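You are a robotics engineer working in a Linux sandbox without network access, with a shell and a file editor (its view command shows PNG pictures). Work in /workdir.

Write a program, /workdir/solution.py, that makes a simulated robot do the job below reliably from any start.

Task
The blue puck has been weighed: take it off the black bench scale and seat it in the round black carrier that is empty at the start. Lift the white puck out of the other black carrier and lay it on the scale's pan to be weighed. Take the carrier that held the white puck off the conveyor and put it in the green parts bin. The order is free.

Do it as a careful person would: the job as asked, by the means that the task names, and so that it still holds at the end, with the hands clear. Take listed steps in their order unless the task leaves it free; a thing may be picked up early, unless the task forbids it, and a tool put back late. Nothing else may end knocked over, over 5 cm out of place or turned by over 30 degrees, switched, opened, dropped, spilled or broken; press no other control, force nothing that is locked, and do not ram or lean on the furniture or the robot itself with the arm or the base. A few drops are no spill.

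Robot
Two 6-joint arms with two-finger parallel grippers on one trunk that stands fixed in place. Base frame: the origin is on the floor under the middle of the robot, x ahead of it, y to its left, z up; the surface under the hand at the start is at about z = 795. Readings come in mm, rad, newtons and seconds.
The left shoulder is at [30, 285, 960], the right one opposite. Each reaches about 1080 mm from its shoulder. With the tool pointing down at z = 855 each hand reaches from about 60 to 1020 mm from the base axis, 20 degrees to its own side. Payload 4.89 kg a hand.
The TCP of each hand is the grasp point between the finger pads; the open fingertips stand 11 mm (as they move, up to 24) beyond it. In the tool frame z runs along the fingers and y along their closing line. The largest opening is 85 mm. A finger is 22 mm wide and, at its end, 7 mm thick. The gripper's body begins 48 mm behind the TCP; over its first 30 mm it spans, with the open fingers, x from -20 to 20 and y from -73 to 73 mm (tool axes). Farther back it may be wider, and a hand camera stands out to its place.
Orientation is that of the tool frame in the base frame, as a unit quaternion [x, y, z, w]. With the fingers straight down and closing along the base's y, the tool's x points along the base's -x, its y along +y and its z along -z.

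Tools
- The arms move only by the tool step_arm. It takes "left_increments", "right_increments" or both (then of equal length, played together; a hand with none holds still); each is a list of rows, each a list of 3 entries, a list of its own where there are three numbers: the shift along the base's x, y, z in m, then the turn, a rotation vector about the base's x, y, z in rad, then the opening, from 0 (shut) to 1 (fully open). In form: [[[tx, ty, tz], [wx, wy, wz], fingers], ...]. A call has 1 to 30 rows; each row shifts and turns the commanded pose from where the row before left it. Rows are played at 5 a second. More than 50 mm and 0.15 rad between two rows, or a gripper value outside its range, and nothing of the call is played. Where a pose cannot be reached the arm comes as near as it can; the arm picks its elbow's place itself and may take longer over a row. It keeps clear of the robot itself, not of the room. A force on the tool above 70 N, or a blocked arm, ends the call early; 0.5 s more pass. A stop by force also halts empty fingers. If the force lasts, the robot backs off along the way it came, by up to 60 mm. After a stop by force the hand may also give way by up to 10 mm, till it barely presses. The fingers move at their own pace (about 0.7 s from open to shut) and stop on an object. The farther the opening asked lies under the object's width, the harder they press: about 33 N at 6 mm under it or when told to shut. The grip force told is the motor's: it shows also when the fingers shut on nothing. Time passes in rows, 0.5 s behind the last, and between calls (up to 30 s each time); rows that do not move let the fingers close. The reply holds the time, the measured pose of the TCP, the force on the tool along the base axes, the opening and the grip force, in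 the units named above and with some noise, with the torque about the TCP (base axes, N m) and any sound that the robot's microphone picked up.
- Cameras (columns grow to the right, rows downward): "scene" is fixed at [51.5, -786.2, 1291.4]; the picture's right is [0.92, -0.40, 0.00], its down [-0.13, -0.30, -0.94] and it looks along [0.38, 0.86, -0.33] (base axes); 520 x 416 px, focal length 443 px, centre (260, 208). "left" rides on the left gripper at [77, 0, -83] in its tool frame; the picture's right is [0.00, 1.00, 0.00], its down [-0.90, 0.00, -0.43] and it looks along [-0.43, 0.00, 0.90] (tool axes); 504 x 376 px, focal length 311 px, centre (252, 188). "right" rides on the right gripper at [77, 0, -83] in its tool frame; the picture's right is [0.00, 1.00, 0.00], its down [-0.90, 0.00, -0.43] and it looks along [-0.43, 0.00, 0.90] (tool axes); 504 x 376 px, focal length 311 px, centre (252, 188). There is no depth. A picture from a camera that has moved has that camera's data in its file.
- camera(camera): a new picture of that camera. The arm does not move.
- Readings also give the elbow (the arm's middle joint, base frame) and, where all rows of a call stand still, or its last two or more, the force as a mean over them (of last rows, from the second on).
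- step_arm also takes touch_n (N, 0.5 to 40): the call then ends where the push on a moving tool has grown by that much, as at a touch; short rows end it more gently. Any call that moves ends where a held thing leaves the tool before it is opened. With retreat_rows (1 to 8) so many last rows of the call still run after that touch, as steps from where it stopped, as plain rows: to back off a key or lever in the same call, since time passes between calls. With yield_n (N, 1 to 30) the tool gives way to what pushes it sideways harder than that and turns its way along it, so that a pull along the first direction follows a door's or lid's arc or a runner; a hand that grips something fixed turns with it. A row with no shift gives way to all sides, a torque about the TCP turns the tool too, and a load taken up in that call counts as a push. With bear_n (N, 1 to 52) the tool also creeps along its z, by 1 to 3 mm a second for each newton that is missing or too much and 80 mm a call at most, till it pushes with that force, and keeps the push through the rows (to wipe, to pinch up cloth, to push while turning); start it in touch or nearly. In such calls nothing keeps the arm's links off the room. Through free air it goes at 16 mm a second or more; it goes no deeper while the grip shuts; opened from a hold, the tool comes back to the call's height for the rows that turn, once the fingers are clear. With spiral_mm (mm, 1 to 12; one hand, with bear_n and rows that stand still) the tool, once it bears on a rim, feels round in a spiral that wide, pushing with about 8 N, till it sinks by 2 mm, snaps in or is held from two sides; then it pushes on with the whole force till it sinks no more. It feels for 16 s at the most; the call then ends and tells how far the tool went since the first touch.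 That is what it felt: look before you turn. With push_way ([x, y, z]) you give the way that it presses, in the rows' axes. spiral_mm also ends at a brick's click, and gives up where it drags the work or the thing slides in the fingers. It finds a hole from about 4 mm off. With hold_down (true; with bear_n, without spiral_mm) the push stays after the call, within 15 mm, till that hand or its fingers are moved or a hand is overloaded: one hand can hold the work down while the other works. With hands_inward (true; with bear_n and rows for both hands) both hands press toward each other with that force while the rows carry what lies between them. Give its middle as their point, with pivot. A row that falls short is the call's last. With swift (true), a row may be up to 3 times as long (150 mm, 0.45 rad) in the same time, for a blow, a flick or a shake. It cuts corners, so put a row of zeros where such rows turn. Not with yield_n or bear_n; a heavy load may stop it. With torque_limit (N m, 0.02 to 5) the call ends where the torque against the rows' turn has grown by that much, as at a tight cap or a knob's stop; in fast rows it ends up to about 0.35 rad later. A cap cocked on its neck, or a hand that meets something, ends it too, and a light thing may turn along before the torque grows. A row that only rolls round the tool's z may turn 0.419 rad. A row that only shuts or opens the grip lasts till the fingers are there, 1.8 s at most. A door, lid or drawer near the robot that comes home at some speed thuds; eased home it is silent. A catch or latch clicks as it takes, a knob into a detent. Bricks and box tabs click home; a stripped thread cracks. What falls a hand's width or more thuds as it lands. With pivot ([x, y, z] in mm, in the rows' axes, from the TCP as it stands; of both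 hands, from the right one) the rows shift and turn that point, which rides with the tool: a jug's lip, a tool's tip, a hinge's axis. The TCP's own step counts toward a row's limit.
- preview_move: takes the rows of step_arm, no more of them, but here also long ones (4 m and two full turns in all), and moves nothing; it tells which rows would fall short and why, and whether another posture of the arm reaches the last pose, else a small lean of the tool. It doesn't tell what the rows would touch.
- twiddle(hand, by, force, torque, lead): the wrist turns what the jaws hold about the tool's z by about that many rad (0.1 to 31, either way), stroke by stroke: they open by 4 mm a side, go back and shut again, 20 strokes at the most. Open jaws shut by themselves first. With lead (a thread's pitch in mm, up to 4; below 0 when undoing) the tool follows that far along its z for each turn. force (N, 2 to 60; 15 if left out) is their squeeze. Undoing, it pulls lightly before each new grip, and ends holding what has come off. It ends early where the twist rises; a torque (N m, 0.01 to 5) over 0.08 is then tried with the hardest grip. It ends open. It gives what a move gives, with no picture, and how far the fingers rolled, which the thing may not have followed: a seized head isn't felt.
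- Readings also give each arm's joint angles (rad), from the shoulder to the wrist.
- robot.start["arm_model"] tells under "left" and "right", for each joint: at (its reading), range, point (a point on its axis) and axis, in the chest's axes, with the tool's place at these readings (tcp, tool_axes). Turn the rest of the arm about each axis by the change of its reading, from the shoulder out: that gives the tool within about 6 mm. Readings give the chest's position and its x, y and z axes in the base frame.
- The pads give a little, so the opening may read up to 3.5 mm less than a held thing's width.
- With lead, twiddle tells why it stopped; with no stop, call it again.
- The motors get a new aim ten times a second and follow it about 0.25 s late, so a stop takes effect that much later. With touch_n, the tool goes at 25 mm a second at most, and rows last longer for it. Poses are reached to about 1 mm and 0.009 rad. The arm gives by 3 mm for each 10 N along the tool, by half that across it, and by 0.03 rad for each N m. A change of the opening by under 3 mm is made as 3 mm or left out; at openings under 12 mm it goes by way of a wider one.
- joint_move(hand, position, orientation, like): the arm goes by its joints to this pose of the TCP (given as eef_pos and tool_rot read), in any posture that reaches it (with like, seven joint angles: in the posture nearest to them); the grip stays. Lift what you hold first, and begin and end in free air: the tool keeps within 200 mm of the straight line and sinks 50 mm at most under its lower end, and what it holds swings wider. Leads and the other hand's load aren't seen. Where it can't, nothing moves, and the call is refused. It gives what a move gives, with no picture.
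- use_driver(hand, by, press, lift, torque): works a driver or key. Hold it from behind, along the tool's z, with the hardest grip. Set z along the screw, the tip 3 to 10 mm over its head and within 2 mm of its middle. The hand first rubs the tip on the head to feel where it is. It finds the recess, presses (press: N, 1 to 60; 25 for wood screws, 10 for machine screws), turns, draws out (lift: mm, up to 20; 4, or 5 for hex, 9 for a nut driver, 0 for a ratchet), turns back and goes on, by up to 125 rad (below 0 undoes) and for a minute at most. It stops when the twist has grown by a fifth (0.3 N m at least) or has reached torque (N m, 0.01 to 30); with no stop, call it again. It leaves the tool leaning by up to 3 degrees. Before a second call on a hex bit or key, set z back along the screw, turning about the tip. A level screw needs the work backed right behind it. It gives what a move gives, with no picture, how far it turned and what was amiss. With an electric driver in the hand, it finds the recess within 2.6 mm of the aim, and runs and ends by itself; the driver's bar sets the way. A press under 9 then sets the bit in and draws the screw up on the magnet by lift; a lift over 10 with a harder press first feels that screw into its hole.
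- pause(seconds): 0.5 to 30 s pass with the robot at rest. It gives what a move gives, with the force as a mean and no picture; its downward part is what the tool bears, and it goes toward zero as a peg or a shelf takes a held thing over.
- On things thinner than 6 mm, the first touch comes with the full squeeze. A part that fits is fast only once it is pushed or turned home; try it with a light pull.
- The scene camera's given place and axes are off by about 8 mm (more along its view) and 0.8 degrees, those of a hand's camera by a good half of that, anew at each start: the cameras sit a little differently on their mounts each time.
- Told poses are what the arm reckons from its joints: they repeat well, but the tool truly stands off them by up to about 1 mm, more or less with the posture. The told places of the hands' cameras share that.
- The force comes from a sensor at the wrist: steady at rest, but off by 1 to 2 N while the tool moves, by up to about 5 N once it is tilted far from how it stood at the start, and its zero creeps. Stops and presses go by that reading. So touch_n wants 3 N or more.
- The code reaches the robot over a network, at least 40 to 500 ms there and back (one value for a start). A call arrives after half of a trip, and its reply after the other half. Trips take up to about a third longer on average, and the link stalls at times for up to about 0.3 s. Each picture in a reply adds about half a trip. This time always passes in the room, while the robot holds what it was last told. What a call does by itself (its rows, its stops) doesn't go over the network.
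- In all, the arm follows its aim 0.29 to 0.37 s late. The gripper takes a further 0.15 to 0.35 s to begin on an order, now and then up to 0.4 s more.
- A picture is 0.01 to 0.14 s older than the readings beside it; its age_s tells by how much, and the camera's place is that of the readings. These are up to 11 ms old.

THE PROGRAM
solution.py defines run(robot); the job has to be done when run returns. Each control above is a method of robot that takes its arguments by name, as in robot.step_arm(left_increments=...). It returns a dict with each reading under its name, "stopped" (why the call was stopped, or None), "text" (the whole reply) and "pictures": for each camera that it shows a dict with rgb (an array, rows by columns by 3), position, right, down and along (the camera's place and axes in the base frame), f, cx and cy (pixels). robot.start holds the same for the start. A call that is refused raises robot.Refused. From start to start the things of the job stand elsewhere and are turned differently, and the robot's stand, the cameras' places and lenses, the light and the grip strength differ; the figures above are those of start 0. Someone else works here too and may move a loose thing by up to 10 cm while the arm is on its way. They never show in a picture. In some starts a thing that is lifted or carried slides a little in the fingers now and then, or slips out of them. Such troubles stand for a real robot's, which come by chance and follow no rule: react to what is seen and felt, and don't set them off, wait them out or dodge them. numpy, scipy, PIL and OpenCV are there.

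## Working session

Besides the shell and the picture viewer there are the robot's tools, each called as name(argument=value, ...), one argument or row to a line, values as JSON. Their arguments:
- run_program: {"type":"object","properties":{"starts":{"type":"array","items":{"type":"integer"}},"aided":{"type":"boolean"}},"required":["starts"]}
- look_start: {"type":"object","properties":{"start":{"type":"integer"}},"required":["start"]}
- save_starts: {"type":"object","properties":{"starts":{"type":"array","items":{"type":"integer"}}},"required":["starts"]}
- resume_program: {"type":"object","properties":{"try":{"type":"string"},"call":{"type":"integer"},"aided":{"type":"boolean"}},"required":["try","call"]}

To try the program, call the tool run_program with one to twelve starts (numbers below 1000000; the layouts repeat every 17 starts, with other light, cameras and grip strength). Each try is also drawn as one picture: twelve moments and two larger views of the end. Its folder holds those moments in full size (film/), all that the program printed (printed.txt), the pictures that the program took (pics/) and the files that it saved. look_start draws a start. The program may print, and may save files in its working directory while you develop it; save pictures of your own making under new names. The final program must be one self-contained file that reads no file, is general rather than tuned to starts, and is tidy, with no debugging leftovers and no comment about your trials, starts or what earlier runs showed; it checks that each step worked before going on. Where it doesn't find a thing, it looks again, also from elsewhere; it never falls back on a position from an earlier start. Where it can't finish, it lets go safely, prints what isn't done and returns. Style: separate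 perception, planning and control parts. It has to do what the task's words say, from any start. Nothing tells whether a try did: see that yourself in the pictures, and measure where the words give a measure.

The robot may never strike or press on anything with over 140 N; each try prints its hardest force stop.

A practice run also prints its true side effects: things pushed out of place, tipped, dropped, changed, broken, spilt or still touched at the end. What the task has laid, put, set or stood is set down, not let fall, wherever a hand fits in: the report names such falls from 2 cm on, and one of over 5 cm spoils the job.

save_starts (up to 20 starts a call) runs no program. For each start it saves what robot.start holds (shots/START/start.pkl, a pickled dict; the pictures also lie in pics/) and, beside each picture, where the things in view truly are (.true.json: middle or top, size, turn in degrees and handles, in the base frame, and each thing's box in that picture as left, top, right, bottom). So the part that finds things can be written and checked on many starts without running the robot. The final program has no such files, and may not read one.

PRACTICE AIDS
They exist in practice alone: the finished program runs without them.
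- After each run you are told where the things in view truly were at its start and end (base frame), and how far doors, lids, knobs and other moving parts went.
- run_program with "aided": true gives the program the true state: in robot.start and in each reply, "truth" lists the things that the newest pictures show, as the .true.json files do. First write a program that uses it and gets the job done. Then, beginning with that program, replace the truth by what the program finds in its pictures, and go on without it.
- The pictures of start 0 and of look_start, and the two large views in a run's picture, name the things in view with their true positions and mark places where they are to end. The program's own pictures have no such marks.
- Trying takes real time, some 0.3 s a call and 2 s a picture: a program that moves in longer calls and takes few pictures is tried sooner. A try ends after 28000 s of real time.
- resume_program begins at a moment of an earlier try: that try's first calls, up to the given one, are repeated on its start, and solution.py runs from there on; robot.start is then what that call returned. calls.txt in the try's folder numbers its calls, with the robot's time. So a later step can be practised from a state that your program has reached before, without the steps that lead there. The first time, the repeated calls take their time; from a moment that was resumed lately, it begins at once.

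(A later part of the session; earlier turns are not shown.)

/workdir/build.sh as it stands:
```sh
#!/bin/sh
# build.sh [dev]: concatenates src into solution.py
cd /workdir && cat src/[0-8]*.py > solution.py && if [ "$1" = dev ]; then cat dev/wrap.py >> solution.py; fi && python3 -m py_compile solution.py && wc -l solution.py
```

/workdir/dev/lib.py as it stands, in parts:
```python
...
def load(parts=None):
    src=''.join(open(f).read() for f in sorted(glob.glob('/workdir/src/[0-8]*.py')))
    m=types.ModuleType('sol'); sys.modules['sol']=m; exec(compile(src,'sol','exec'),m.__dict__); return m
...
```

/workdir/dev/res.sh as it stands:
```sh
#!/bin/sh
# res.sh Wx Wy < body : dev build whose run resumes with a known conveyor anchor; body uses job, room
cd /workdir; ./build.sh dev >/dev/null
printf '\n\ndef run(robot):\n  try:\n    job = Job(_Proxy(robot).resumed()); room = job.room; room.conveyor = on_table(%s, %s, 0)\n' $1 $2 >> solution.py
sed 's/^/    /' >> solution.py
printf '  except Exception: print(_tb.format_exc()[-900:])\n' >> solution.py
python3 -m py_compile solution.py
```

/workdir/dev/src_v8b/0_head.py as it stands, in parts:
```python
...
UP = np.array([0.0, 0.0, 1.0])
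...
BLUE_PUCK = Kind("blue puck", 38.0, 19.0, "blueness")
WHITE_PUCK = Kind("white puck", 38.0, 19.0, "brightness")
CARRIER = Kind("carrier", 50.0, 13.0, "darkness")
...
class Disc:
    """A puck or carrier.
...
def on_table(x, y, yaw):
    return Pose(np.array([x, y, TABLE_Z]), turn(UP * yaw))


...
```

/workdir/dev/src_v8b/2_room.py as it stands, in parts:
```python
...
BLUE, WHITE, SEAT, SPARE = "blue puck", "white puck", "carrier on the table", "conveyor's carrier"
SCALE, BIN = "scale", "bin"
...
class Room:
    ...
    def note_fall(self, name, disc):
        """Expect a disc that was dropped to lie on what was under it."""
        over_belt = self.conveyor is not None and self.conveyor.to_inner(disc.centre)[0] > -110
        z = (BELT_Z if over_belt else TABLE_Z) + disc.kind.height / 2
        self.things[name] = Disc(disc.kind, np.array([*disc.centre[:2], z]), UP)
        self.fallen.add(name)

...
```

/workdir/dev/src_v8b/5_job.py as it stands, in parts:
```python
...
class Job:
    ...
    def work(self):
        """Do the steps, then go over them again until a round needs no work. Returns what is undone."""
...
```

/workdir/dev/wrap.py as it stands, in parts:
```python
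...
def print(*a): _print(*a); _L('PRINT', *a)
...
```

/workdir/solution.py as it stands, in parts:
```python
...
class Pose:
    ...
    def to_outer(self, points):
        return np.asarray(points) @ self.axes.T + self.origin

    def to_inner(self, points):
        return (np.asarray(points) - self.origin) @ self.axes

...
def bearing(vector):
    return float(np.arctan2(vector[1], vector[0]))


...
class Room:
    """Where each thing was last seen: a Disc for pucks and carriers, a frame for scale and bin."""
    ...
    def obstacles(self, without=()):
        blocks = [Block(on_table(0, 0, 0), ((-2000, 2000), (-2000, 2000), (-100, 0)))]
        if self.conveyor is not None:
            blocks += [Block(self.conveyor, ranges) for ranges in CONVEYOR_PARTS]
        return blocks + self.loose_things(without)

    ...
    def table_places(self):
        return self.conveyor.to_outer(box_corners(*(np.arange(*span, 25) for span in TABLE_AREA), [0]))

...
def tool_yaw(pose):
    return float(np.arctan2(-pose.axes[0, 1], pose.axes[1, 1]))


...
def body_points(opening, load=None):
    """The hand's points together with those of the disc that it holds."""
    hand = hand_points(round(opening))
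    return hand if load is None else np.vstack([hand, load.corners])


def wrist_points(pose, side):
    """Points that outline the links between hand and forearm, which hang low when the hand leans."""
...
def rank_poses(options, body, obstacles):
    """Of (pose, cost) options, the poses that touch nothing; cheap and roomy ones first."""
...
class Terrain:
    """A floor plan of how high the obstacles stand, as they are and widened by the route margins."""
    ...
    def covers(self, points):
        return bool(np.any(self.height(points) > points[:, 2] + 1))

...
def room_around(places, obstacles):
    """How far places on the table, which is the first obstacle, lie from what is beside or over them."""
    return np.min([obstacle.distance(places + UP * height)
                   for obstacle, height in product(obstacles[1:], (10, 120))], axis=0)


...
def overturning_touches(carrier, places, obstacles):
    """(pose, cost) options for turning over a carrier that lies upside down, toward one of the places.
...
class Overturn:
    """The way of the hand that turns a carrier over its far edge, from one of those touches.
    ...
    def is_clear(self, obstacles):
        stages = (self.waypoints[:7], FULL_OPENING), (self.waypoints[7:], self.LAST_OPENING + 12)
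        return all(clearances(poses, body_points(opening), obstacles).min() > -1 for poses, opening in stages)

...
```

```bash
cd /workdir; for s in 0 1 2 3 4 5 6 7; do echo == $s; tail -2 runs/032_start$s/calls.txt; tail -3 runs/032_start$s/printed.txt | cut -c1-300; done; cat dev/exp_drop.py | head -60; ls dev/b_*
```

```text
== 0
129 163.9 s step_arm
130 164.9 s step_arm
== 1
171 240.7 s camera
172 242.8 s step_arm
== 2
162 238.2 s step_arm
163 239.2 s step_arm
== 3
116 153.3 s camera
117 155.6 s step_arm
== 4
153 214.3 s step_arm
154 215.4 s step_arm
== 5
84 96.6 s step_arm
85 97.6 s step_arm
== 6
161 194.0 s step_arm
162 195.0 s step_arm
== 7
152 190.6 s step_arm
153 191.5 s step_arm


def run(robot):
  try:
    import random
    P = _Proxy(robot); job = Job(P); room = job.room
    job.survey()
    rnd = random.Random(int(abs(robot.start['left_eef_pos'][0])*1000) + int(robot.start['pictures']['left']['rgb'].sum()))
    W = room.conveyor.origin
    for name in (WHITE, SPARE):
      for i in range(5):
        try:
            job.locate(name)
            arm = job.pick(name)
            if i:
                foot = W + UP*(BELT_Z - TABLE_Z + (8 if name == WHITE else 0)) + [-10, 0, 0]
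                job.hover_to_set(arm, level_settings(arm.load, foot, tool_yaw(arm.pose)), ROUTE_MARGIN)
            goal = room.pan_middle() if name == WHITE else room.things[BIN].origin
            c = arm.load.carried_by(arm.pose).centre
            way = unit((goal - c) * [1, 1, 0]); R = arm.load.kind.radius
            xdrop = W[0] - 105 - rnd.uniform(-10, R)
            dist = (xdrop - c[0]) / way[0]
            n = max(1, int(round((dist - 55) / 30)))
            rows = [[(way * (dist - 55) / n / 1000).tolist(), [0, 0, 0], 0.0]] * n
            rows += [[(way * 0.03).tolist(), [0, 0, 0], 1.0 if name == WHITE else 0.35]] * 4
            arm.opening_asked = FULL_OPENING if name == WHITE else 30
            held = arm.load; arm.load = None
            arm.play(rows)
            room.note_fall(name, held.carried_by(arm.pose))
            P.pause(seconds=4)
            _L('DROP', name, round(xdrop - W[0]))
            job.locate(name)
            d = room.things[name]
            _L('FOUND', name, _r(d.centre - W), round(np.degrees(d.tilt)), [t for t in P.truth if t['name'] == ('puck' if name == WHITE else 'puck carrier') and np.linalg.norm(np.array(t['centre']) - d.centre) < 20])
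        except Impasse as e:
            _L('IMPASSE', name, e); job.recover(e); break
        except Missed as e:
            _L('MISSED', name, e); job.recover(e); break
        except Setback as e:
            job.recover(e)
  except Exception: print(_tb.format_exc()[-900:])
def print(*a): _L('PRINT', *a)
dev/b_106.txt
dev/b_109.txt
dev/b_49.txt
dev/b_drag.txt
dev/b_flip.txt
```

```bash
cd /workdir; cat > dev/b_s0.txt <<'E'
room.things[BIN] = on_table(332.8, 181.1, np.radians(95)); room.things[SCALE] = on_table(472, -135, 0)
room.things[SEAT] = Disc(CARRIER, np.array([266, -159, 801.5]), UP)
room.things[BLUE] = Disc(BLUE_PUCK, np.array([488, -135, 822.5]), UP)
room.note_fall(WHITE, Disc(WHITE_PUCK, np.array([600, 70, 900.]), UP))
room.note_fall(SPARE, Disc(CARRIER, np.array([681, 121, 900.]), UP))
job.parked.add(job.right)
job.survey = lambda: None
print(job.work())
E
cat > dev/b_s1.txt <<'E'
room.things[BIN] = on_table(490, 323, np.radians(-128)); room.things[SCALE] = on_table(520, -36, 0)
room.things[SEAT] = Disc(CARRIER, np.array([451, -211, 801.5]), UP)
room.things[BLUE] = Disc(BLUE_PUCK, np.array([538, -35, 822.5]), UP)
room.note_fall(WHITE, Disc(WHITE_PUCK, np.array([720, 130, 900.]), UP))
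room.note_fall(SPARE, Disc(CARRIER, np.array([730, 225, 900.]), UP))
job.parked.add(job.right)
job.survey = lambda: None
print(job.work())
E
cat > dev/b_s4.txt <<'E'
room.things[BIN] = on_table(466.6, 370, np.radians(55.2)); room.things[SCALE] = on_table(520, -36, 0)
room.things[SEAT] = Disc(CARRIER, np.array([428, -229, 801.5]), UP)
room.things[BLUE] = Disc(BLUE_PUCK, np.array([538, -35, 822.5]), UP)
room.note_fall(WHITE, Disc(WHITE_PUCK, np.array([615, 240, 900.]), UP))
room.note_fall(SPARE, Disc(CARRIER, np.array([584, 324, 900.]), UP))
job.parked.add(job.right)
job.survey = lambda: None
print(job.work())
E
dev/res.sh 846 214 < dev/b_s4.txt
```

```text
(no output)
```

resume_program(
  try="032_start4",
  call=154,
  aided=true,
)

```text
start 4: the program ran to its end; ended at 491 s after 176 calls; force stops 0; side effects: none; picture: runs/063_start4/film.png
truly, at the start (base frame, mm): puck middle [538.0, -35.0, 822.0], turned -90.0 degrees; carrier top [428.0, -229.0, 803.0], turned 11.0 degrees; puck middle [846.0, 214.0, 963.0], turned -90.0 degrees; bench scale pan top [538.0, -35.0, 813.0], turned -90.0 degrees; puck carrier middle [846.0, 214.0, 952.0], turned -90.0 degrees; good bin top [465.0, 367.0, 799.0], turned 145.0 degrees; parts bin middle [465.0, 367.0, 857.0], turned 145.0 degrees; bench scale tare button middle [434.0, -90.0, 814.0], slid to -0.0 (shut 0.0, open 2.0)
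truly, at the end (base frame, mm): puck middle [428.0, -229.0, 812.0], turned -90.0 degrees; carrier top [428.0, -229.0, 803.0], turned 11.0 degrees; puck middle [539.0, -37.0, 822.0], turned -130.0 degrees; bench scale pan top [538.0, -35.0, 813.0], turned -90.0 degrees; puck carrier middle [475.0, 379.0, 805.0], turned 151.0 degrees; good bin top [465.0, 367.0, 799.0], turned 145.0 degrees; parts bin middle [465.0, 367.0, 857.0], turned 145.0 degrees; stop button middle [739.0, -317.0, 874.0], slid to -0.0 (shut 0.0, open 4.0); reset button middle [739.0, -379.0, 874.0], slid to -0.0 (shut 0.0, open 4.0); start button middle [739.0, -255.0, 874.0], slid to -0.0 (shut 0.0, open 4.0); jog button middle [739.0, -441.0, 874.0], slid to -0.0 (shut 0.0, open 4.0); read button middle [739.0, -503.0, 874.0], slid to -0.0 (shut 0.0, open 4.0); puck carrier middle [428.0, -229.0, 801.0], turned 11.0 degrees
truly, parts that move: bench scale tare button slides from 0 (shut) to 2 (open) mm: -0 at the start, -0 to -0 on the way, -0 at the end; stop button slides from 0 (shut) to 4 (open) mm: -0 at the start, -0 to -0 on the way, -0 at the end; reset button slides from 0 (shut) to 4 (open) mm: -0 at the start, -0 to -0 on the way, -0 at the end; start button slides from 0 (shut) to 4 (open) mm: -0 at the start, -0 to -0 on the way, -0 at the end; jog button slides from 0 (shut) to 4 (open) mm: -0 at the start, -0 to -0 on the way, -0 at the end; read button slides from 0 (shut) to 4 (open) mm: -0 at the start, -0 to -0 on the way, -0 at the end; direction switch turns from -30 (shut) to 30 (open) degrees: -30 at the start, -30 to -30 on the way, -30 at the end; camera hold switch turns from -30 (shut) to 30 (open) degrees: -30 at the start, -30 to -30 on the way, -30 at the end
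Setback: the fingers met something on their way down to the conveyor's carrier.
[]
```

```bash
cd /workdir; dev/res.sh 796 114 < dev/b_s0.txt
```

```text
(no output)
```

resume_program(
  try="032_start0",
  call=130,
  aided=true,
)

```text
start 0: the program ran to its end; ended at 595 s after 303 calls; force stops 1, the hardest at 70 N; side effects: none; picture: runs/064_start0/film.png
truly, at the start (base frame, mm): puck middle [488.0, -135.0, 822.0], turned -90.0 degrees; carrier top [266.0, -159.0, 803.0], turned 57.0 degrees; puck middle [796.0, 114.0, 963.0], turned -90.0 degrees; bench scale pan top [488.0, -135.0, 813.0], turned -90.0 degrees; puck carrier middle [796.0, 114.0, 952.0], turned -90.0 degrees; good bin top [332.0, 181.0, 799.0], turned -175.0 degrees; start button middle [689.0, -355.0, 874.0], slid to -0.0 (shut 0.0, open 4.0); stop button middle [689.0, -417.0, 874.0], slid to -0.0 (shut 0.0, open 4.0); reset button middle [689.0, -479.0, 874.0], slid to -0.0 (shut 0.0, open 4.0); direction switch middle [790.0, -370.0, 881.0], turned to -30.0 degrees (shut -30.0, open 30.0); jog button middle [689.0, -541.0, 874.0], slid to -0.0 (shut 0.0, open 4.0); camera hold switch middle [790.0, -465.0, 881.0], turned to -30.0 degrees (shut -30.0, open 30.0); parts bin middle [332.0, 181.0, 857.0], turned -175.0 degrees; read button middle [689.0, -603.0, 874.0], slid to -0.0 (shut 0.0, open 4.0); speed dial middle [790.0, -560.0, 881.0], turned to 0.0 degrees (shut -60.0, open 60.0); bench scale middle [470.0, -135.0, 804.0], turned -90.0 degrees
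truly, at the end (base frame, mm): puck middle [265.0, -159.0, 812.0], turned -89.0 degrees; carrier top [266.0, -159.0, 803.0], turned 57.0 degrees; puck middle [490.0, -136.0, 822.0], turned -95.0 degrees; bench scale pan top [488.0, -135.0, 813.0], turned -90.0 degrees; puck carrier middle [353.0, 148.0, 805.0], turned 34.0 degrees; good bin top [333.0, 181.0, 799.0], turned -175.0 degrees; parts bin middle [333.0, 181.0, 857.0], turned -175.0 degrees; start button middle [689.0, -355.0, 874.0], slid to -0.0 (shut 0.0, open 4.0)
truly, parts that move: start button slides from 0 (shut) to 4 (open) mm: -0 at the start, -0 to -0 on the way, -0 at the end; stop button slides from 0 (shut) to 4 (open) mm: -0 at the start, -0 to -0 on the way, -0 at the end; reset button slides from 0 (shut) to 4 (open) mm: -0 at the start, -0 to -0 on the way, -0 at the end; direction switch turns from -30 (shut) to 30 (open) degrees: -30 at the start, -30 to -30 on the way, -30 at the end; jog button slides from 0 (shut) to 4 (open) mm: -0 at the start, -0 to -0 on the way, -0 at the end; camera hold switch turns from -30 (shut) to 30 (open) degrees: -30 at the start, -30 to -30 on the way, -30 at the end; read button slides from 0 (shut) to 4 (open) mm: -0 at the start, -0 to -0 on the way, -0 at the end; speed dial turns from -60 (shut) to 60 (open) degrees: 0 at the start, 0 to 0 on the way, 0 at the end
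Setback: the blue puck slipped out of the fingers.
Setback: the fingers met something on their way down to the conveyor's carrier.
Setback: the carrier did not rise with the fingers.
Setback: the fingers met something on their way down to the conveyor's carrier.
Setback: the fingers met something on their way down to the conveyor's carrier.
Setback: the conveyor's carrier slipped out of the fingers.
[]
```

```bash
cd /workdir; dev/res.sh 846 214 < dev/b_s1.txt
```

```text
(no output)
```

resume_program(
  try="032_start1",
  call=172,
  aided=true,
)

```text
start 1: the program ran to its end; ended at 898 s after 436 calls; force stops 0; side effects: none; picture: runs/065_start1/film.png
truly, at the start (base frame, mm): puck middle [538.0, -35.0, 822.0], turned -90.0 degrees; carrier top [451.0, -211.0, 803.0], turned -15.0 degrees; puck middle [846.0, 214.0, 963.0], turned -90.0 degrees; bench scale pan top [538.0, -35.0, 813.0], turned -90.0 degrees; puck carrier middle [846.0, 214.0, 952.0], turned -90.0 degrees; good bin top [486.0, 321.0, 799.0], turned -37.0 degrees; parts bin middle [486.0, 321.0, 857.0], turned -37.0 degrees; bench scale tare button middle [434.0, -90.0, 814.0], slid to -0.0 (shut 0.0, open 2.0); puck carrier middle [451.0, -211.0, 801.0], turned -15.0 degrees
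truly, at the end (base frame, mm): puck middle [451.0, -211.0, 812.0], turned -90.0 degrees; carrier top [451.0, -211.0, 803.0], turned -15.0 degrees; puck middle [825.0, 111.0, 804.0], turned -115.0 degrees; bench scale pan top [538.0, -35.0, 813.0], turned -90.0 degrees; puck carrier middle [642.0, 240.0, 801.0], turned 18.0 degrees; good bin top [486.0, 321.0, 799.0], turned -37.0 degrees; parts bin middle [486.0, 321.0, 857.0], turned -37.0 degrees; stop button middle [739.0, -317.0, 874.0], slid to -0.0 (shut 0.0, open 4.0); reset button middle [739.0, -379.0, 874.0], slid to -0.0 (shut 0.0, open 4.0); start button middle [739.0, -255.0, 874.0], slid to -0.0 (shut 0.0, open 4.0); jog button middle [739.0, -441.0, 874.0], slid to -0.0 (shut 0.0, open 4.0); read button middle [739.0, -503.0, 874.0], slid to -0.0 (shut 0.0, open 4.0); puck carrier middle [451.0, -211.0, 801.0], turned -15.0 degrees
truly, parts that move: bench scale tare button slides from 0 (shut) to 2 (open) mm: -0 at the start, -0 to -0 on the way, -0 at the end; stop button slides from 0 (shut) to 4 (open) mm: -0 at the start, -0 to -0 on the way, -0 at the end; reset button slides from 0 (shut) to 4 (open) mm: -0 at the start, -0 to -0 on the way, -0 at the end; start button slides from 0 (shut) to 4 (open) mm: -0 at the start, -0 to -0 on the way, -0 at the end; jog button slides from 0 (shut) to 4 (open) mm: -0 at the start, -0 to -0 on the way, -0 at the end; read button slides from 0 (shut) to 4 (open) mm: -0 at the start, -0 to -0 on the way, -0 at the end; direction switch turns from -30 (shut) to 30 (open) degrees: -30 at the start, -30 to -30 on the way, -30 at the end; camera hold switch turns from -30 (shut) to 30 (open) degrees: -30 at the start, -30 to -30 on the way, -30 at the end
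Setback: the white puck is nowhere to be seen.
Setback: the fingers met something on their way down to the conveyor's carrier.
Setback: no hand can get at the conveyor's carrier.
Setback: the white puck is nowhere to be seen.
Setback: the fingers met something on their way down to the conveyor's carrier.
Setback: no hand can get at the conveyor's carrier.
Setback: the white puck is nowhere to be seen.
Setback: the fingers met something on their way down to the conveyor's carrier.
Setback: no hand can get at the conveyor's carrier.
["laying the white puck on the scale's pan", "putting the conveyor's carrier in the bin"]
```

```bash
cd /workdir; cat dev/lg.sh; grep -n "PRINT\|force\|bear_n" runs/064_start0/log.txt | cut -c1-250
```

```text
#!/bin/sh
# lg.sh RUN from to: compact log
cut -c1-260 /workdir/runs/$1/log.txt | sed 's/ puck\[[^]]*\]//g; s/ carrier\[[^]]*\]//g; s/ S\[[^]]*\]//; s/, .push_way.: \[[^]]*\]//; s/stopped in row/row/; s/(left hand): //; s/(right hand): //' | cut -c1-150 | sed -n "${2:-1},${3:-999}p"
17:PRINT Setback: the blue puck slipped out of the fingers.
41:50 t229.3 right 5 {'touch_n': 4.0} [266.2, -158.7, 823.9] yaw 0 tip 0 F [0.1, -0.1, 1.0] o 76.0 stopped in row 5 (right hand): the force on the tool changed by as much as was a
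65:81 t268.3 left 5 {'touch_n': 4.0} [490.9, -135.3, 837.7] yaw 0 tip 0 F [-0.4, -0.2, 1.1] o 75.6 stopped in row 5 (left hand): the force on the tool changed by as much as was as
93:116 t309.6 left 13 {'touch_n': 4.0} [643.0, 147.8, 833.3] yaw 30 tip 32 F [1.0, -0.3, 1.1] o 24.8 stopped in row 11 (left hand): the force on the tool changed by as much as was a
94:PRINT Setback: the fingers met something on their way down to the conveyor's carrier.
106:131 t332.2 left 15 {'touch_n': 4.0} [651.0, 119.2, 833.8] yaw 0 tip 22 F [0.1, -1.0, 0.9] o 0.0 stopped in row 14 (left hand): the force on the tool changed by as much as was a
107:132 t335.6 left 14 {'bear_n': 42.0, 'push_way': [-0.0, -0.0, -1.0]} [597.0, 115.5, 820.5] yaw 0 tip 23 F [-0.8, 1.3, 4.4] o 0.0 stopped in row 14 (left hand): the force on the tool passed its limit at 70 N (t
119:147 t357.4 left 15 {'touch_n': 4.0} [643.0, 112.2, 833.7] yaw 0 tip 22 F [0.6, -1.0, 1.4] o 0.0 stopped in row 14 (left hand): the force on the tool changed by as much as was a
120:148 t361.2 left 15 {'bear_n': 42.0, 'push_way': [-0.0, -0.0, -1.0]} [578.8, 112.4, 833.4] yaw 0 tip 24 F [12.6, -0.5, 41.4] o 0.0 
130:160 t376.9 left 15 {'touch_n': 4.0} [605.1, 104.1, 814.7] yaw 15 tip 5 F [0.0, 0.0, 1.3] o 85.1 stopped in row 14 (left hand): the force on the tool changed by as much as was a
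131:161 t383.9 left 29 {'bear_n': 42.0, 'push_way': [-0.0, -0.0, -1.0]} [593.4, 148.5, 852.4] yaw 14 tip 55 F [-2.2, -4.2, 49.2] o 86.4 
132:162 t390.0 left 27 {'bear_n': 11.0, 'push_way': [-0.0, -0.0, -1.0]} [577.3, 204.5, 883.4] yaw 15 tip 55 F [0.6, -1.3, -0.3] o 20.3 stopped in row 27 (left hand): the held thing left the tool; the commanded pose 
133:PRINT Setback: the carrier did not rise with the fingers.
150:183 t417.3 left 13 {'touch_n': 4.0} [543.3, 218.3, 831.4] yaw 60 tip 0 F [-0.2, 0.1, 0.6] o 24.5 stopped in row 12 (left hand): the force on the tool changed by as much as was a
151:PRINT Setback: the fingers met something on their way down to the conveyor's carrier.
164:199 t438.6 left 15 {'touch_n': 4.0} [581.9, 184.8, 814.4] yaw 0 tip 5 F [0.2, -0.5, 0.6] o 85.1 stopped in row 14 (left hand): the force on the tool changed by as much as was a
165:200 t446.1 left 29 {'bear_n': 42.0, 'push_way': [-0.0, -0.0, -1.0]} [583.1, 232.0, 852.2] yaw 0 tip 55 F [-5.3, -5.4, 50.9] o 86.8 
166:201 t452.3 left 27 {'bear_n': 11.0, 'push_way': [-0.0, -0.0, -1.0]} [583.0, 289.2, 892.7] yaw -1 tip 57 F [-0.2, -2.4, 5.2] o 23.6 stopped in row 27 (left hand): the held thing left the tool; the commanded pose 
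167:202 t455.9 left 12 {'bear_n': 11.0, 'push_way': [-0.0, -0.0, -1.0]} [582.8, 338.7, 857.1] yaw -1 tip 56 F [0.2, -0.6, 0.0] o 27.5 
181:219 t478.7 left 13 {'touch_n': 4.0} [544.0, 272.5, 831.3] yaw 60 tip 0 F [0.1, 0.0, 0.8] o 25.2 stopped in row 12 (left hand): the force on the tool changed by as much as was a
182:PRINT Setback: the fingers met something on their way down to the conveyor's carrier.
195:235 t499.6 left 14 {'touch_n': 4.0} [583.6, 259.2, 814.9] yaw -15 tip 4 F [0.5, 0.1, 1.5] o 85.1 stopped in row 13 (left hand): the force on the tool changed by as much as was a
196:236 t506.6 left 29 {'bear_n': 42.0, 'push_way': [-0.0, -0.0, -1.0]} [573.0, 212.2, 853.0] yaw -16 tip 56 F [-4.1, 6.7, 48.2] o 86.0 
197:237 t512.8 left 27 {'bear_n': 11.0, 'push_way': [-0.0, -0.0, -1.0]} [557.6, 154.6, 895.3] yaw -15 tip 56 F [1.0, 1.1, 15.1] o 24.8 
198:238 t516.0 left 12 {'bear_n': 11.0, 'push_way': [-0.0, -0.0, -1.0]} [543.5, 106.8, 886.6] yaw -15 tip 56 F [0.9, 0.3, 0.3] o 28.8 
209:251 t534.7 left 13 {'touch_n': 4.0} [511.1, 157.9, 826.4] yaw 60 tip 0 F [-0.5, 0.2, 1.0] o 25.2 stopped in row 13 (left hand): the force on the tool changed by as much as was a
217:PRINT Setback: the conveyor's carrier slipped out of the fingers.
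248:PRINT []
```

```bash
cd /workdir; grep -n "PRINT\|bear_n\|spot conv" runs/065_start1/log.txt | cut -c1-220 | head -40; grep -c preview runs/065_start1/log.txt
```

```text
78:PRINT Setback: the white puck is nowhere to be seen.
83:   spot conveyor's carrier None 1.9s
86:   spot conveyor's carrier [774.6, 222.8, 795.3] tilt 0 sup 0.75 1.3s
89:   spot conveyor's carrier None 1.4s
93:   spot conveyor's carrier None 1.6s
96:   spot conveyor's carrier None 1.5s
99:   spot conveyor's carrier None 2.1s
103:   spot conveyor's carrier None 2.3s
106:   spot conveyor's carrier [779.2, 220.4, 793.1] tilt 0 sup 0.81 0.1s
109:   spot conveyor's carrier [770.0, 223.8, 798.7] tilt 0 sup 0.76 0.1s
121:158 t481.8 right 14 {'bear_n': 42.0, 'push_way': [-0.0, -0.0, -1.0]} [666.2, 229.4, 820.0] yaw 29 tip 46 F [22.4, -3.3, 42.2] o 0.0 
127:   spot conveyor's carrier [768.4, 223.0, 799.2] tilt 0 sup 0.76 0.8s
130:   spot conveyor's carrier [769.8, 222.8, 798.7] tilt 0 sup 0.79 0.1s
139:181 t523.1 right 15 {'bear_n': 42.0, 'push_way': [-0.0, -0.0, -1.0]} [662.0, 231.9, 832.9] yaw 30 tip 45 F [9.5, 0.3, 42.9] o 0.0 
145:   spot conveyor's carrier [681.7, 220.9, 799.6] tilt 1 sup 0.92 0.1s
149:   spot conveyor's carrier [681.1, 221.5, 800.0] tilt 0 sup 0.95 0.0s
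152:PRINT Setback: the fingers met something on their way down to the conveyor's carrier.
157:   spot conveyor's carrier [681.8, 221.0, 799.1] tilt 0 sup 0.97 0.0s
165:212 t572.0 left 11 {'bear_n': 42.0, 'push_way': [-0.0, -0.0, -1.0]} [625.2, 247.6, 831.7] yaw 30 tip 1 F [10.3, -4.0, 40.5] o 0.0 
170:   spot conveyor's carrier [643.1, 238.9, 799.2] tilt 0 sup 1.00 0.0s
173:PRINT Setback: no hand can get at the conveyor's carrier.
230:PRINT Setback: the white puck is nowhere to be seen.
235:   spot conveyor's carrier [642.9, 238.9, 799.4] tilt 0 sup 0.99 0.0s
242:   spot conveyor's carrier [642.2, 239.8, 799.8] tilt 0 sup 1.00 0.0s
245:PRINT Setback: the fingers met something on their way down to the conveyor's carrier.
250:   spot conveyor's carrier [642.7, 239.2, 799.3] tilt 0 sup 0.97 0.0s
255:PRINT Setback: no hand can get at the conveyor's carrier.
312:PRINT Setback: the white puck is nowhere to be seen.
317:   spot conveyor's carrier [642.7, 239.1, 799.4] tilt 0 sup 0.97 0.0s
324:   spot conveyor's carrier [642.5, 240.1, 800.2] tilt 0 sup 1.00 0.0s
327:PRINT Setback: the fingers met something on their way down to the conveyor's carrier.
332:   spot conveyor's carrier [642.7, 239.2, 799.4] tilt 0 sup 1.00 0.0s
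337:PRINT Setback: no hand can get at the conveyor's carrier.
338:PRINT ["laying the white puck on the scale's pan", "putting the conveyor's carrier in the bin"]
14
```

```bash
cd /workdir; dev/lg.sh 064_start0 86 135; sed -n 107p runs/064_start0/log.txt; dev/lg.sh 065_start1 108 173
```

```text
109 PIC 19 left [607.4, 119.0, 978.5]  |180 K[681, 121, 801]180 bin[332, 181, 857]
   spot conveyor's carrier [683.5, 120.7, 798.5] tilt 0 sup 0.83 0.1s
110 t301.7 left 1  [607.4, 119.0, 978.5] yaw 0 tip 25 F [0.7, -0.7, 0.0] o 24.8 
112 t303.6 left 5  [630.4, 140.7, 854.4] yaw 30 tip 32 F [0.5, -0.5, 0.4] o 24.8 
114 PIC 20 left [630.4, 140.6, 854.4]  |180 K[681, 121, 801]180 bin[332, 181, 857]
   spot conveyor's carrier None 0.8s
115 t306.7 left 1  [631.0, 142.0, 854.3] yaw 30 tip 32 F [0.5, -0.6, 0.2] o 24.8 
116 t309.6 left 13 {'touch_n': 4.0} [643.0, 147.8, 833.3] yaw 30 tip 32 F [1.0, -0.3, 1.1] o 24.8 row 11 the force on the tool changed by as much as w
PRINT Setback: the fingers met something on their way down to the conveyor's carrier.
117 t310.6 left 1  [641.8, 147.5, 852.8] yaw 30 tip 32 F [0.6, -0.4, -0.1] o 24.8 
119 t312.6 left 5  [608.2, 119.1, 978.5] yaw 0 tip 25 F [0.4, -0.7, -0.2] o 24.8 
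120 t314.2 left 1  [608.3, 119.2, 979.0] yaw 0 tip 25 F [0.5, -0.8, -0.4] o 84.8 
122 PIC 21 left [608.3, 119.2, 979.0]  |180 K[683, 121, 801]180 bin[332, 181, 857]
   spot conveyor's carrier [684.6, 120.8, 798.8] tilt 0 sup 0.82 0.1s
124 t318.6 left 9  [304.4, 179.7, 1179.4] yaw 0 tip 0 F [-0.7, 0.1, 0.1] o 84.8 
126 PIC 22 left [304.5, 179.8, 1179.4]  |180 K[683, 121, 801]180 bin[332, 181, 857]
   spot bin [334.9, 181.2, 795.0] yaw 95.2 0.2s
127 t324.5 left 1  [304.5, 179.8, 1179.4] yaw 0 tip 0 F [-0.2, -0.1, -0.2] o 0.0 
129 t327.9 left 12  [638.4, 118.3, 862.9] yaw 0 tip 22 F [0.6, -0.5, 0.2] o 0.0 
130 t328.9 left 1  [638.3, 118.7, 863.5] yaw 0 tip 22 F [0.6, -0.5, 0.1] o 0.0 
131 t332.2 left 15 {'touch_n': 4.0} [651.0, 119.2, 833.8] yaw 0 tip 22 F [0.1, -1.0, 0.9] o 0.0 row 14 the force on the tool changed by as much as was
132 t335.6 left 14 {'bear_n': 42.0} [597.0, 115.5, 820.5] yaw 0 tip 23 F [-0.8, 1.3, 4.4] o 0.0 row 14 the force on the tool passed its limit at 70 N 
133 t337.4 left 5  [584.4, 115.9, 852.0] yaw 0 tip 23 F [0.5, -0.9, -0.5] o 0.0 
135 t339.5 left 5  [619.1, 115.2, 997.4] yaw 0 tip 0 F [0.1, -0.2, 0.2] o 0.0 
136 t341.5 left 1  [619.2, 115.2, 997.6] yaw 0 tip 0 F [0.2, -0.1, 0.0] o 85.1 
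138 PIC 23 left [619.2, 115.2, 997.6]  |180 K[675, 112, 801]180 bin[332, 181, 857]
   spot conveyor's carrier [677.2, 111.8, 798.4] tilt 0 sup 0.88 1.4s
140 t345.9 left 4  [600.9, 110.5, 978.5] yaw 0 tip 25 F [0.7, -0.6, 0.2] o 85.1 
142 PIC 24 left [601.0, 110.4, 978.3]  |180 K[675, 112, 801]180 bin[332, 181, 857]
   spot conveyor's carrier [677.0, 112.0, 799.0] tilt 0 sup 0.86 0.1s
143 t351.4 left 1  [601.0, 110.4, 978.4] yaw 0 tip 25 F [0.8, -0.7, 0.2] o 0.0 
145 t353.0 left 3  [630.7, 112.7, 863.8] yaw 0 tip 22 F [0.2, -0.6, 0.3] o 0.0 
146 t354.0 left 1  [630.6, 112.8, 863.9] yaw 0 tip 22 F [0.1, -0.6, 0.3] o 0.0 
147 t357.4 left 15 {'touch_n': 4.0} [643.0, 112.2, 833.7] yaw 0 tip 22 F [0.6, -1.0, 1.4] o 0.0 row 14 the force on the tool changed by as much as was
148 t361.2 left 15 {'bear_n': 42.0} [578.8, 112.4, 833.4] yaw 0 tip 24 F [12.6, -0.5, 41.4] o 0.0 
149 t363.0 left 5  [558.0, 114.2, 842.8] yaw 0 tip 22 F [0.5, -0.6, 0.0] o 0.0 
151 t365.0 left 5  [611.1, 112.1, 997.5] yaw 0 tip 0 F [-0.2, -0.3, -0.2] o 0.0 
152 t367.0 left 1  [611.1, 112.1, 997.6] yaw 0 tip 0 F [-0.1, -0.4, -0.3] o 85.1 
154 PIC 25 left [611.1, 112.1, 997.6]  |180 K[601, 112, 801]180 bin[332, 181, 857]
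   spot conveyor's carrier [602.2, 111.7, 798.7] tilt 0 sup 0.99 0.0s
156 t371.0 left 4  [605.9, 101.0, 847.4] yaw 15 tip 5 F [0.1, 0.3, 0.0] o 85.1 
158 PIC 26 left [605.8, 101.2, 847.4]  |180 K[601, 112, 801]180 bin[332, 181, 857] K[266, -159, 801]
   spot conveyor's carrier [601.7, 112.6, 800.1] tilt 0 sup 0.91 0.1s
159 t373.3 left 1  [604.5, 100.5, 847.5] yaw 15 tip 5 F [0.3, 0.2, 0.1] o 85.1 
160 t376.9 left 15 {'touch_n': 4.0} [605.1, 104.1, 814.7] yaw 15 tip 5 F [0.0, 0.0, 1.3] o 85.1 row 14 the force on the tool changed by as much as was
161 t383.9 left 29 {'bear_n': 42.0} [593.4, 148.5, 852.4] yaw 14 tip 55 F [-2.2, -4.2, 49.2] o 86.4 
162 t390.0 left 27 {'bear_n': 11.0} [577.3, 204.5, 883.4] yaw 15 tip 55 F [0.6, -1.3, -0.3] o 20.3 row 27 the held thing left the tool; the commanded 
PRINT Setback: the carrier did not rise with the fingers.
163 t391.0 left 1  [577.4, 204.2, 904.0] yaw 15 tip 55 F [0.0, -1.1, -0.2] o 23.2 
165 t393.8 left 9  [605.7, 111.7, 996.2] yaw 0 tip 1 F [-0.1, -0.1, 0.1] o 23.2 
132 t335.6 left 14 {'bear_n': 42.0, 'push_way': [-0.0, -0.0, -1.0]} [597.0, 115.5, 820.5] yaw 0 tip 23 F [-0.8, 1.3, 4.4] o 0.0 stopped in row 14 (left hand): the force on the tool passed its limit at 70 N (t
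143 PIC 28 left [702.2, 216.4, 976.2]  |180 K[768, 225, 801]180 bin[486, 321, 857] K[451, -211, 801]
   spot conveyor's carrier [770.0, 223.8, 798.7] tilt 0 sup 0.76 0.1s
145 t455.7 left 8  [459.4, 318.8, 1182.3] yaw 0 tip 0 F [0.2, 0.6, 0.7] o 85.1 
147 PIC 29 left [459.5, 318.8, 1182.6]  |180 K[768, 225, 801]180 bin[486, 321, 857] K[451, -211, 801]
   spot bin [488.0, 318.2, 795.0] yaw -127.6 0.1s
148 t459.5 left 1  [459.5, 318.8, 1182.6] yaw 0 tip 0 F [-0.1, 1.1, 1.1] o 24.8 
149 t461.4 right 1  [523.0, -336.1, 1209.7] yaw 90 tip 29 F [-0.4, 1.0, 0.2] o 24.8 
151 t465.1 left 14  [515.7, 264.1, 1208.5] yaw -90 tip 28 F [-0.9, 0.1, 0.3] o 24.8 
152 t468.5 left 1  [515.7, 264.2, 1208.7] yaw -90 tip 28 F [-0.8, 0.3, 0.1] o 0.0 
153 t469.8 right 1  [523.0, -336.1, 1209.7] yaw 90 tip 29 F [-0.4, 0.5, 0.7] o 0.0 
155 t474.1 right 17  [709.0, 212.6, 856.0] yaw 30 tip 42 F [-1.4, -0.6, -0.2] o 0.0 
156 t475.0 right 1  [709.3, 212.3, 856.0] yaw 30 tip 42 F [-1.4, -0.6, 0.0] o 0.0 
157 t478.3 right 15 {'touch_n': 4.0} [726.3, 223.2, 833.6] yaw 30 tip 42 F [-1.3, 0.4, 0.6] o 0.0 row 13 the force on the tool changed by as much as w
158 t481.8 right 14 {'bear_n': 42.0} [666.2, 229.4, 820.0] yaw 29 tip 46 F [22.4, -3.3, 42.2] o 0.0 
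159 t483.5 right 5  [636.2, 219.7, 820.5] yaw 30 tip 43 F [2.5, 0.9, 6.9] o 0.0 
161 t487.7 right 16  [522.0, -335.7, 1206.8] yaw 90 tip 28 F [-0.7, 0.4, 0.6] o 0.0 
163 t491.4 left 14  [705.4, 227.5, 1000.5] yaw 0 tip 0 F [-0.6, 0.2, 0.9] o 0.0 
164 t493.3 left 1  [706.1, 227.8, 999.8] yaw 0 tip 0 F [-0.2, 0.5, 1.0] o 84.8 
166 PIC 30 left [706.1, 227.8, 999.8]  |180 K[767, 225, 801]180 bin[486, 321, 857] K[451, -211, 801]
   spot conveyor's carrier [768.4, 223.0, 799.2] tilt 0 sup 0.76 0.8s
168 t497.3 left 4  [691.9, 218.7, 983.3] yaw 0 tip 25 F [-0.4, 0.4, 0.9] o 84.8 
170 PIC 31 left [692.0, 218.7, 982.9]  |180 K[767, 225, 801]180 bin[486, 321, 857] K[451, -211, 801]
   spot conveyor's carrier [769.8, 222.8, 798.7] tilt 0 sup 0.79 0.1s
171 t501.2 left 1  [692.0, 218.7, 982.9] yaw 0 tip 25 F [-0.7, 0.8, 0.5] o 24.8 
172 t502.8 right 1  [522.5, -335.7, 1206.7] yaw 90 tip 28 F [-0.2, 0.7, 0.4] o 24.8 
174 t506.5 left 14  [515.0, 263.6, 1209.1] yaw -90 tip 29 F [-0.8, 0.4, -0.2] o 24.8 
175 t509.6 left 1  [515.6, 263.8, 1209.8] yaw -90 tip 29 F [-0.5, -0.2, -0.2] o 0.0 
176 t510.9 right 1  [522.5, -335.7, 1206.7] yaw 90 tip 28 F [-0.9, 0.4, 0.4] o 0.0 
178 t515.2 right 17  [708.2, 211.7, 856.3] yaw 30 tip 42 F [-1.5, -0.4, 0.7] o 0.0 
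179 t516.1 right 1  [708.6, 211.5, 855.7] yaw 30 tip 42 F [-1.2, -0.7, 0.7] o 0.0 
180 t519.4 right 15 {'touch_n': 4.0} [726.9, 222.5, 833.5] yaw 30 tip 43 F [-0.4, 1.0, 2.8] o 0.0 row 13 the force on the tool changed by as much as w
181 t523.1 right 15 {'bear_n': 42.0} [662.0, 231.9, 832.9] yaw 30 tip 45 F [9.5, 0.3, 42.9] o 0.0 
182 t524.9 right 5  [637.1, 219.6, 833.3] yaw 30 tip 43 F [1.4, 1.1, 5.7] o 0.0 
184 t529.0 right 16  [521.8, -335.7, 1207.9] yaw 90 tip 28 F [-0.2, 0.5, 0.0] o 0.0 
186 t532.7 left 14  [705.8, 227.2, 999.3] yaw 0 tip 0 F [-0.3, -0.2, 1.2] o 0.0 
187 t534.7 left 1  [705.9, 227.4, 999.3] yaw 0 tip 0 F [-0.3, -0.1, 1.2] o 85.1 
189 PIC 32 left [705.9, 227.4, 999.3]  |180 K[681, 222, 801]180 bin[486, 321, 857] K[451, -211, 801]
   spot conveyor's carrier [681.7, 220.9, 799.6] tilt 1 sup 0.92 0.1s
190 t538.9 left 1  [705.9, 227.4, 999.3] yaw 0 tip 0 F [-0.2, -0.1, 1.3] o 24.8 
192 t541.1 left 7  [658.7, 182.6, 859.7] yaw -30 tip 1 F [-0.5, 0.1, 1.9] o 24.8 
194 PIC 33 left [658.7, 182.7, 859.8]  |180 K[681, 222, 801]180 bin[486, 321, 857] K[451, -211, 801]
   spot conveyor's carrier [681.1, 221.5, 800.0] tilt 0 sup 0.95 0.0s
195 t543.5 left 1  [658.3, 184.1, 860.0] yaw -30 tip 1 F [-0.6, 0.5, 1.5] o 24.8 
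196 t546.4 left 13 {'touch_n': 4.0} [658.5, 183.8, 831.6] yaw -30 tip 1 F [-0.7, 0.4, 1.9] o 24.3 row 11 the force on the tool changed by as much as w
PRINT Setback: the fingers met something on their way down to the conveyor's carrier.
197 t547.3 left 1  [658.5, 183.9, 851.4] yaw -30 tip 1 F [-0.5, 1.1, 1.0] o 24.8 
199 t549.7 left 6  [686.6, 217.5, 998.6] yaw 0 tip 0 F [0.2, 0.4, 0.9] o 24.8 
200 t551.4 left 1  [686.6, 217.4, 998.7] yaw 0 tip 0 F [0.1, 0.5, 1.1] o 84.8 
202 PIC 34 left [686.6, 217.4, 998.6]  |180 K[681, 222, 801]180 bin[486, 321, 857] K[451, -211, 801]
   spot conveyor's carrier [681.8, 221.0, 799.1] tilt 0 sup 0.97 0.0s
204 t555.1 left 7  [457.3, 314.1, 1182.3] yaw 0 tip 0 F [0.0, 0.8, 0.9] o 84.8 
206 PIC 35 left [457.8, 314.8, 1182.8]  |180 K[681, 222, 801]180 bin[486, 321, 857] K[451, -211, 801]
   spot bin [488.0, 318.2, 795.0] yaw -127.6 0.0s
207 t561.9 left 1  [457.8, 314.8, 1182.8] yaw 0 tip 0 F [-0.2, 0.6, 1.3] o 0.0 
209 t564.9 left 10  [658.1, 230.1, 864.2] yaw 30 tip 0 F [0.0, 0.9, 1.7] o 0.0 
210 t565.8 left 1  [658.7, 231.1, 863.8] yaw 30 tip 0 F [-0.4, 1.2, 1.2] o 0.0 
211 t569.1 left 15 {'touch_n': 4.0} [659.2, 231.3, 831.9] yaw 30 tip 1 F [-0.3, 0.6, 2.4] o 0.0 row 13 the force on the tool changed by as much as was
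212 t572.0 left 11 {'bear_n': 42.0} [625.2, 247.6, 831.7] yaw 30 tip 1 F [10.3, -4.0, 40.5] o 0.0 
213 t573.7 left 5  [618.1, 250.2, 846.8] yaw 30 tip 0 F [-0.4, 1.0, 0.8] o 0.0 
215 t576.0 left 7  [646.2, 235.6, 1000.2] yaw 0 tip 0 F [-0.1, 0.5, 0.6] o 0.0 
216 t577.8 left 1  [646.2, 235.6, 1000.2] yaw 0 tip 0 F [0.0, 0.4, 0.5] o 85.1 
218 PIC 36 left [646.2, 235.6, 1000.2]  |180 K[642, 240, 801]180 bin[486, 321, 857] K[451, -211, 801]
   spot conveyor's carrier [643.1, 238.9, 799.2] tilt 0 sup 1.00 0.0s
219 t581.0 right 1  [521.8, -335.6, 1208.0] yaw 90 tip 28 F [-0.6, 0.4, 0.6] o 85.1 
221 t584.7 left 14  [516.4, 263.0, 1210.6] yaw -90 tip 29 F [-1.3, 0.4, 0.3] o 85.1 
PRINT Setback: no hand can get at the conveyor's carrier.
```

```bash
cd /workdir; ./build.sh; cat > dev/t21.py <<'E'
import sys, time; sys.path.insert(0,'/workdir')
from solution import *
room=Room(); room.conveyor=on_table(846,214,0)
room.things[BIN]=on_table(488,318.2,np.radians(-127.6)); room.things[SCALE]=on_table(520,-35,0)
room.things[SEAT]=Disc(CARRIER,np.array([451,-211,801.5]),UP)
for xy in [(642,239),(642,200),(640,160),(620,130),(600,130)]:
    d=Disc(CARRIER,np.array([*xy,801.5]),UP); obs=room.obstacles(); T=Terrain(obs)
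    t=time.time()
    opts=overturning_touches(d,room.table_places(),obs)
    r=rank_poses(opts,body_points(85),obs)
    c=[p for p in r if Overturn(p).is_clear(obs)]
    print(xy,'room',room_around(d.foot,obs).round(),len(opts),len(r),len(c),'%.1fs'%(time.time()-t))
    for p in c:
        o=Overturn(p)
        print('   way',round(np.degrees(bearing(o.way))),'yaw',round(np.degrees(tool_yaw(p))),'lean',round(np.degrees(np.arccos(-p.axes[2,2]))),[''.join('X' if T.covers(wrist_points(s,side)) else '.' for s in (p,*o.waypoints)) for side in (1,-1)])
E
python3 dev/t21.py | head -70
```

```text
1784 solution.py
(642, 239) room 94.0 15 1 1 0.1s
   way -135 yaw 135 lean 5 ['......X....', '...........']
(642, 200) room 94.0 15 10 3 0.2s
   way -135 yaw -45 lean 5 ['......X....', '...........']
   way -150 yaw 120 lean 5 ['......X....', '...........']
   way -135 yaw 135 lean 5 ['......X....', '...........']
(640, 160) room 95.0 12 11 2 0.2s
   way -165 yaw 105 lean 5 ['......XXXX.', '...........']
   way -165 yaw 105 lean 13 ['......X....', '...........']
(620, 130) room 80.0 6 6 0 0.1s
(600, 130) room 80.0 6 6 0 0.1s
```

```bash
cd /workdir; ls shots | head -30 | tr '\n' ' '; ls shots/0 shots/0/* | head; python3 - <<'E'
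import json,glob
f=sorted(glob.glob('/workdir/shots/0/**/*.true.json',recursive=True)); print(f)
d=json.load(open(f[0])); print(json.dumps(d)[:900])
E
```

```text
0 1 10 11 12 13 14 15 16 2 3 4 5 6 7 8 9 shots/0/start.pkl

shots/0:
pics
start.pkl

shots/0/pics:
000_left.json
000_left.png
000_left.true.json
['/workdir/shots/0/pics/000_left.true.json', '/workdir/shots/0/pics/000_right.true.json', '/workdir/shots/0/pics/000_scene.true.json']
{"time_s": 0.0, "things": [{"name": "puck", "centre": [488.0, -135.0, 822.0], "size": [76.0, 76.0, 19.0], "yaw": -90.0, "tilt": 0, "foot_top_z": [813.0, 832.0], "box": [21, 107, 75, 154]}, {"name": "carrier", "top": [266.0, -159.0, 803.0], "size": [79.0, 79.0], "yaw": 57.0}, {"name": "puck", "centre": [796.0, 114.0, 963.0], "size": [76.0, 76.0, 19.0], "yaw": -90.0, "tilt": 0, "foot_top_z": [953.0, 972.0], "box": [176, 313, 222, 353]}, {"name": "bench scale pan", "top": [488.0, -135.0, 813.0], "size": [146.0, 140.0], "yaw": -90.0}, {"name": "puck carrier", "centre": [796.0, 114.0, 952.0], "size": [100.0, 100.0, 13.0], "yaw": -90.0, "tilt": 0, "foot_top_z": [945.0, 958.0], "box": [170, 303, 229, 347]}, {"name": "good bin", "top": [332.0, 181.0, 799.0], "size": [136.0, 221.0], "yaw": -175.0}, {"name": "start button", "centre": [689.0, -355.0, 874.0], "handles": [[689.0, -355.0, 878.0]], "mo
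```

```bash
cd /workdir; cat > dev/layouts.py <<'E'
import sys, json, glob; sys.path.insert(0,'/workdir')
from solution import *
def layout(n):
    th={}
    for f in glob.glob(f'/workdir/shots/{n}/pics/*.true.json'):
        for t in json.load(open(f))['things']:
            key=t['name']
            if key in('puck','puck carrier'): key+= 'hi' if t['centre'][2]>900 else 'lo'
            th[key]=t
    room=Room()
    pan=th['bench scale pan']['top']; room.conveyor=on_table(pan[0]+308,pan[1]+249,0)
    room.things[SCALE]=on_table(pan[0]-18,pan[1],0)
    b=th.get('parts bin') or th['good bin']; c=b.get('centre') or b['top']
    room.things[BIN]=on_table(c[0],c[1],np.radians(b['yaw']-90))
    c=th['carrier']['top']; room.things[SEAT]=Disc(CARRIER,np.array([c[0],c[1],801.5]),UP)
    room.things[BLUE]=Disc(BLUE_PUCK,np.array([c[0],c[1],812.5]),UP)
    room.things[WHITE]=Disc(WHITE_PUCK,np.array([pan[0],pan[1],822.5]),UP)
    return room
E
cat > dev/t22.py <<'E'
from layouts import *
import pickle
for n in map(int,sys.argv[1:]):
    try: room=layout(n)
    except KeyError as e: print(n,e); continue
    obs=room.obstacles(); T=Terrain(obs); P=room.table_places()
    print(n,'W',room.conveyor.origin[:2],'bin',room.things[BIN].origin[:2])
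    for x in range(-150,-420,-30):
        line=''
        for y in range(210,-260,-30):
            f=room.conveyor.to_outer([x,y,0]); d=Disc(CARRIER,f+6.5*UP,UP)
            inbin=np.all(abs(room.things[BIN].to_inner(f)[:2])<[118,75])
            if room_around(f,obs)<45 or inbin: line+=' #'; continue
            r=rank_poses(overturning_touches(d,P,obs),body_points(85),obs)
            k=0
            for p in r:
                o=Overturn(p)
                if o.is_clear(obs) and not any(T.covers(wrist_points(s,1)) for s in (p,*o.waypoints)): k+=1
                if k>=9: break
            line+=' '+(str(k) if k else '.')
        print(line)
E
cd dev; (python3 t22.py 0 2 4 6 8 > /tmp/a.txt &  python3 t22.py 1 3 5 7 12 > /tmp/b.txt; wait); paste /tmp/a.txt /tmp/b.txt | column -t -s$'\t'
```

```text
bash: column: command not found
```

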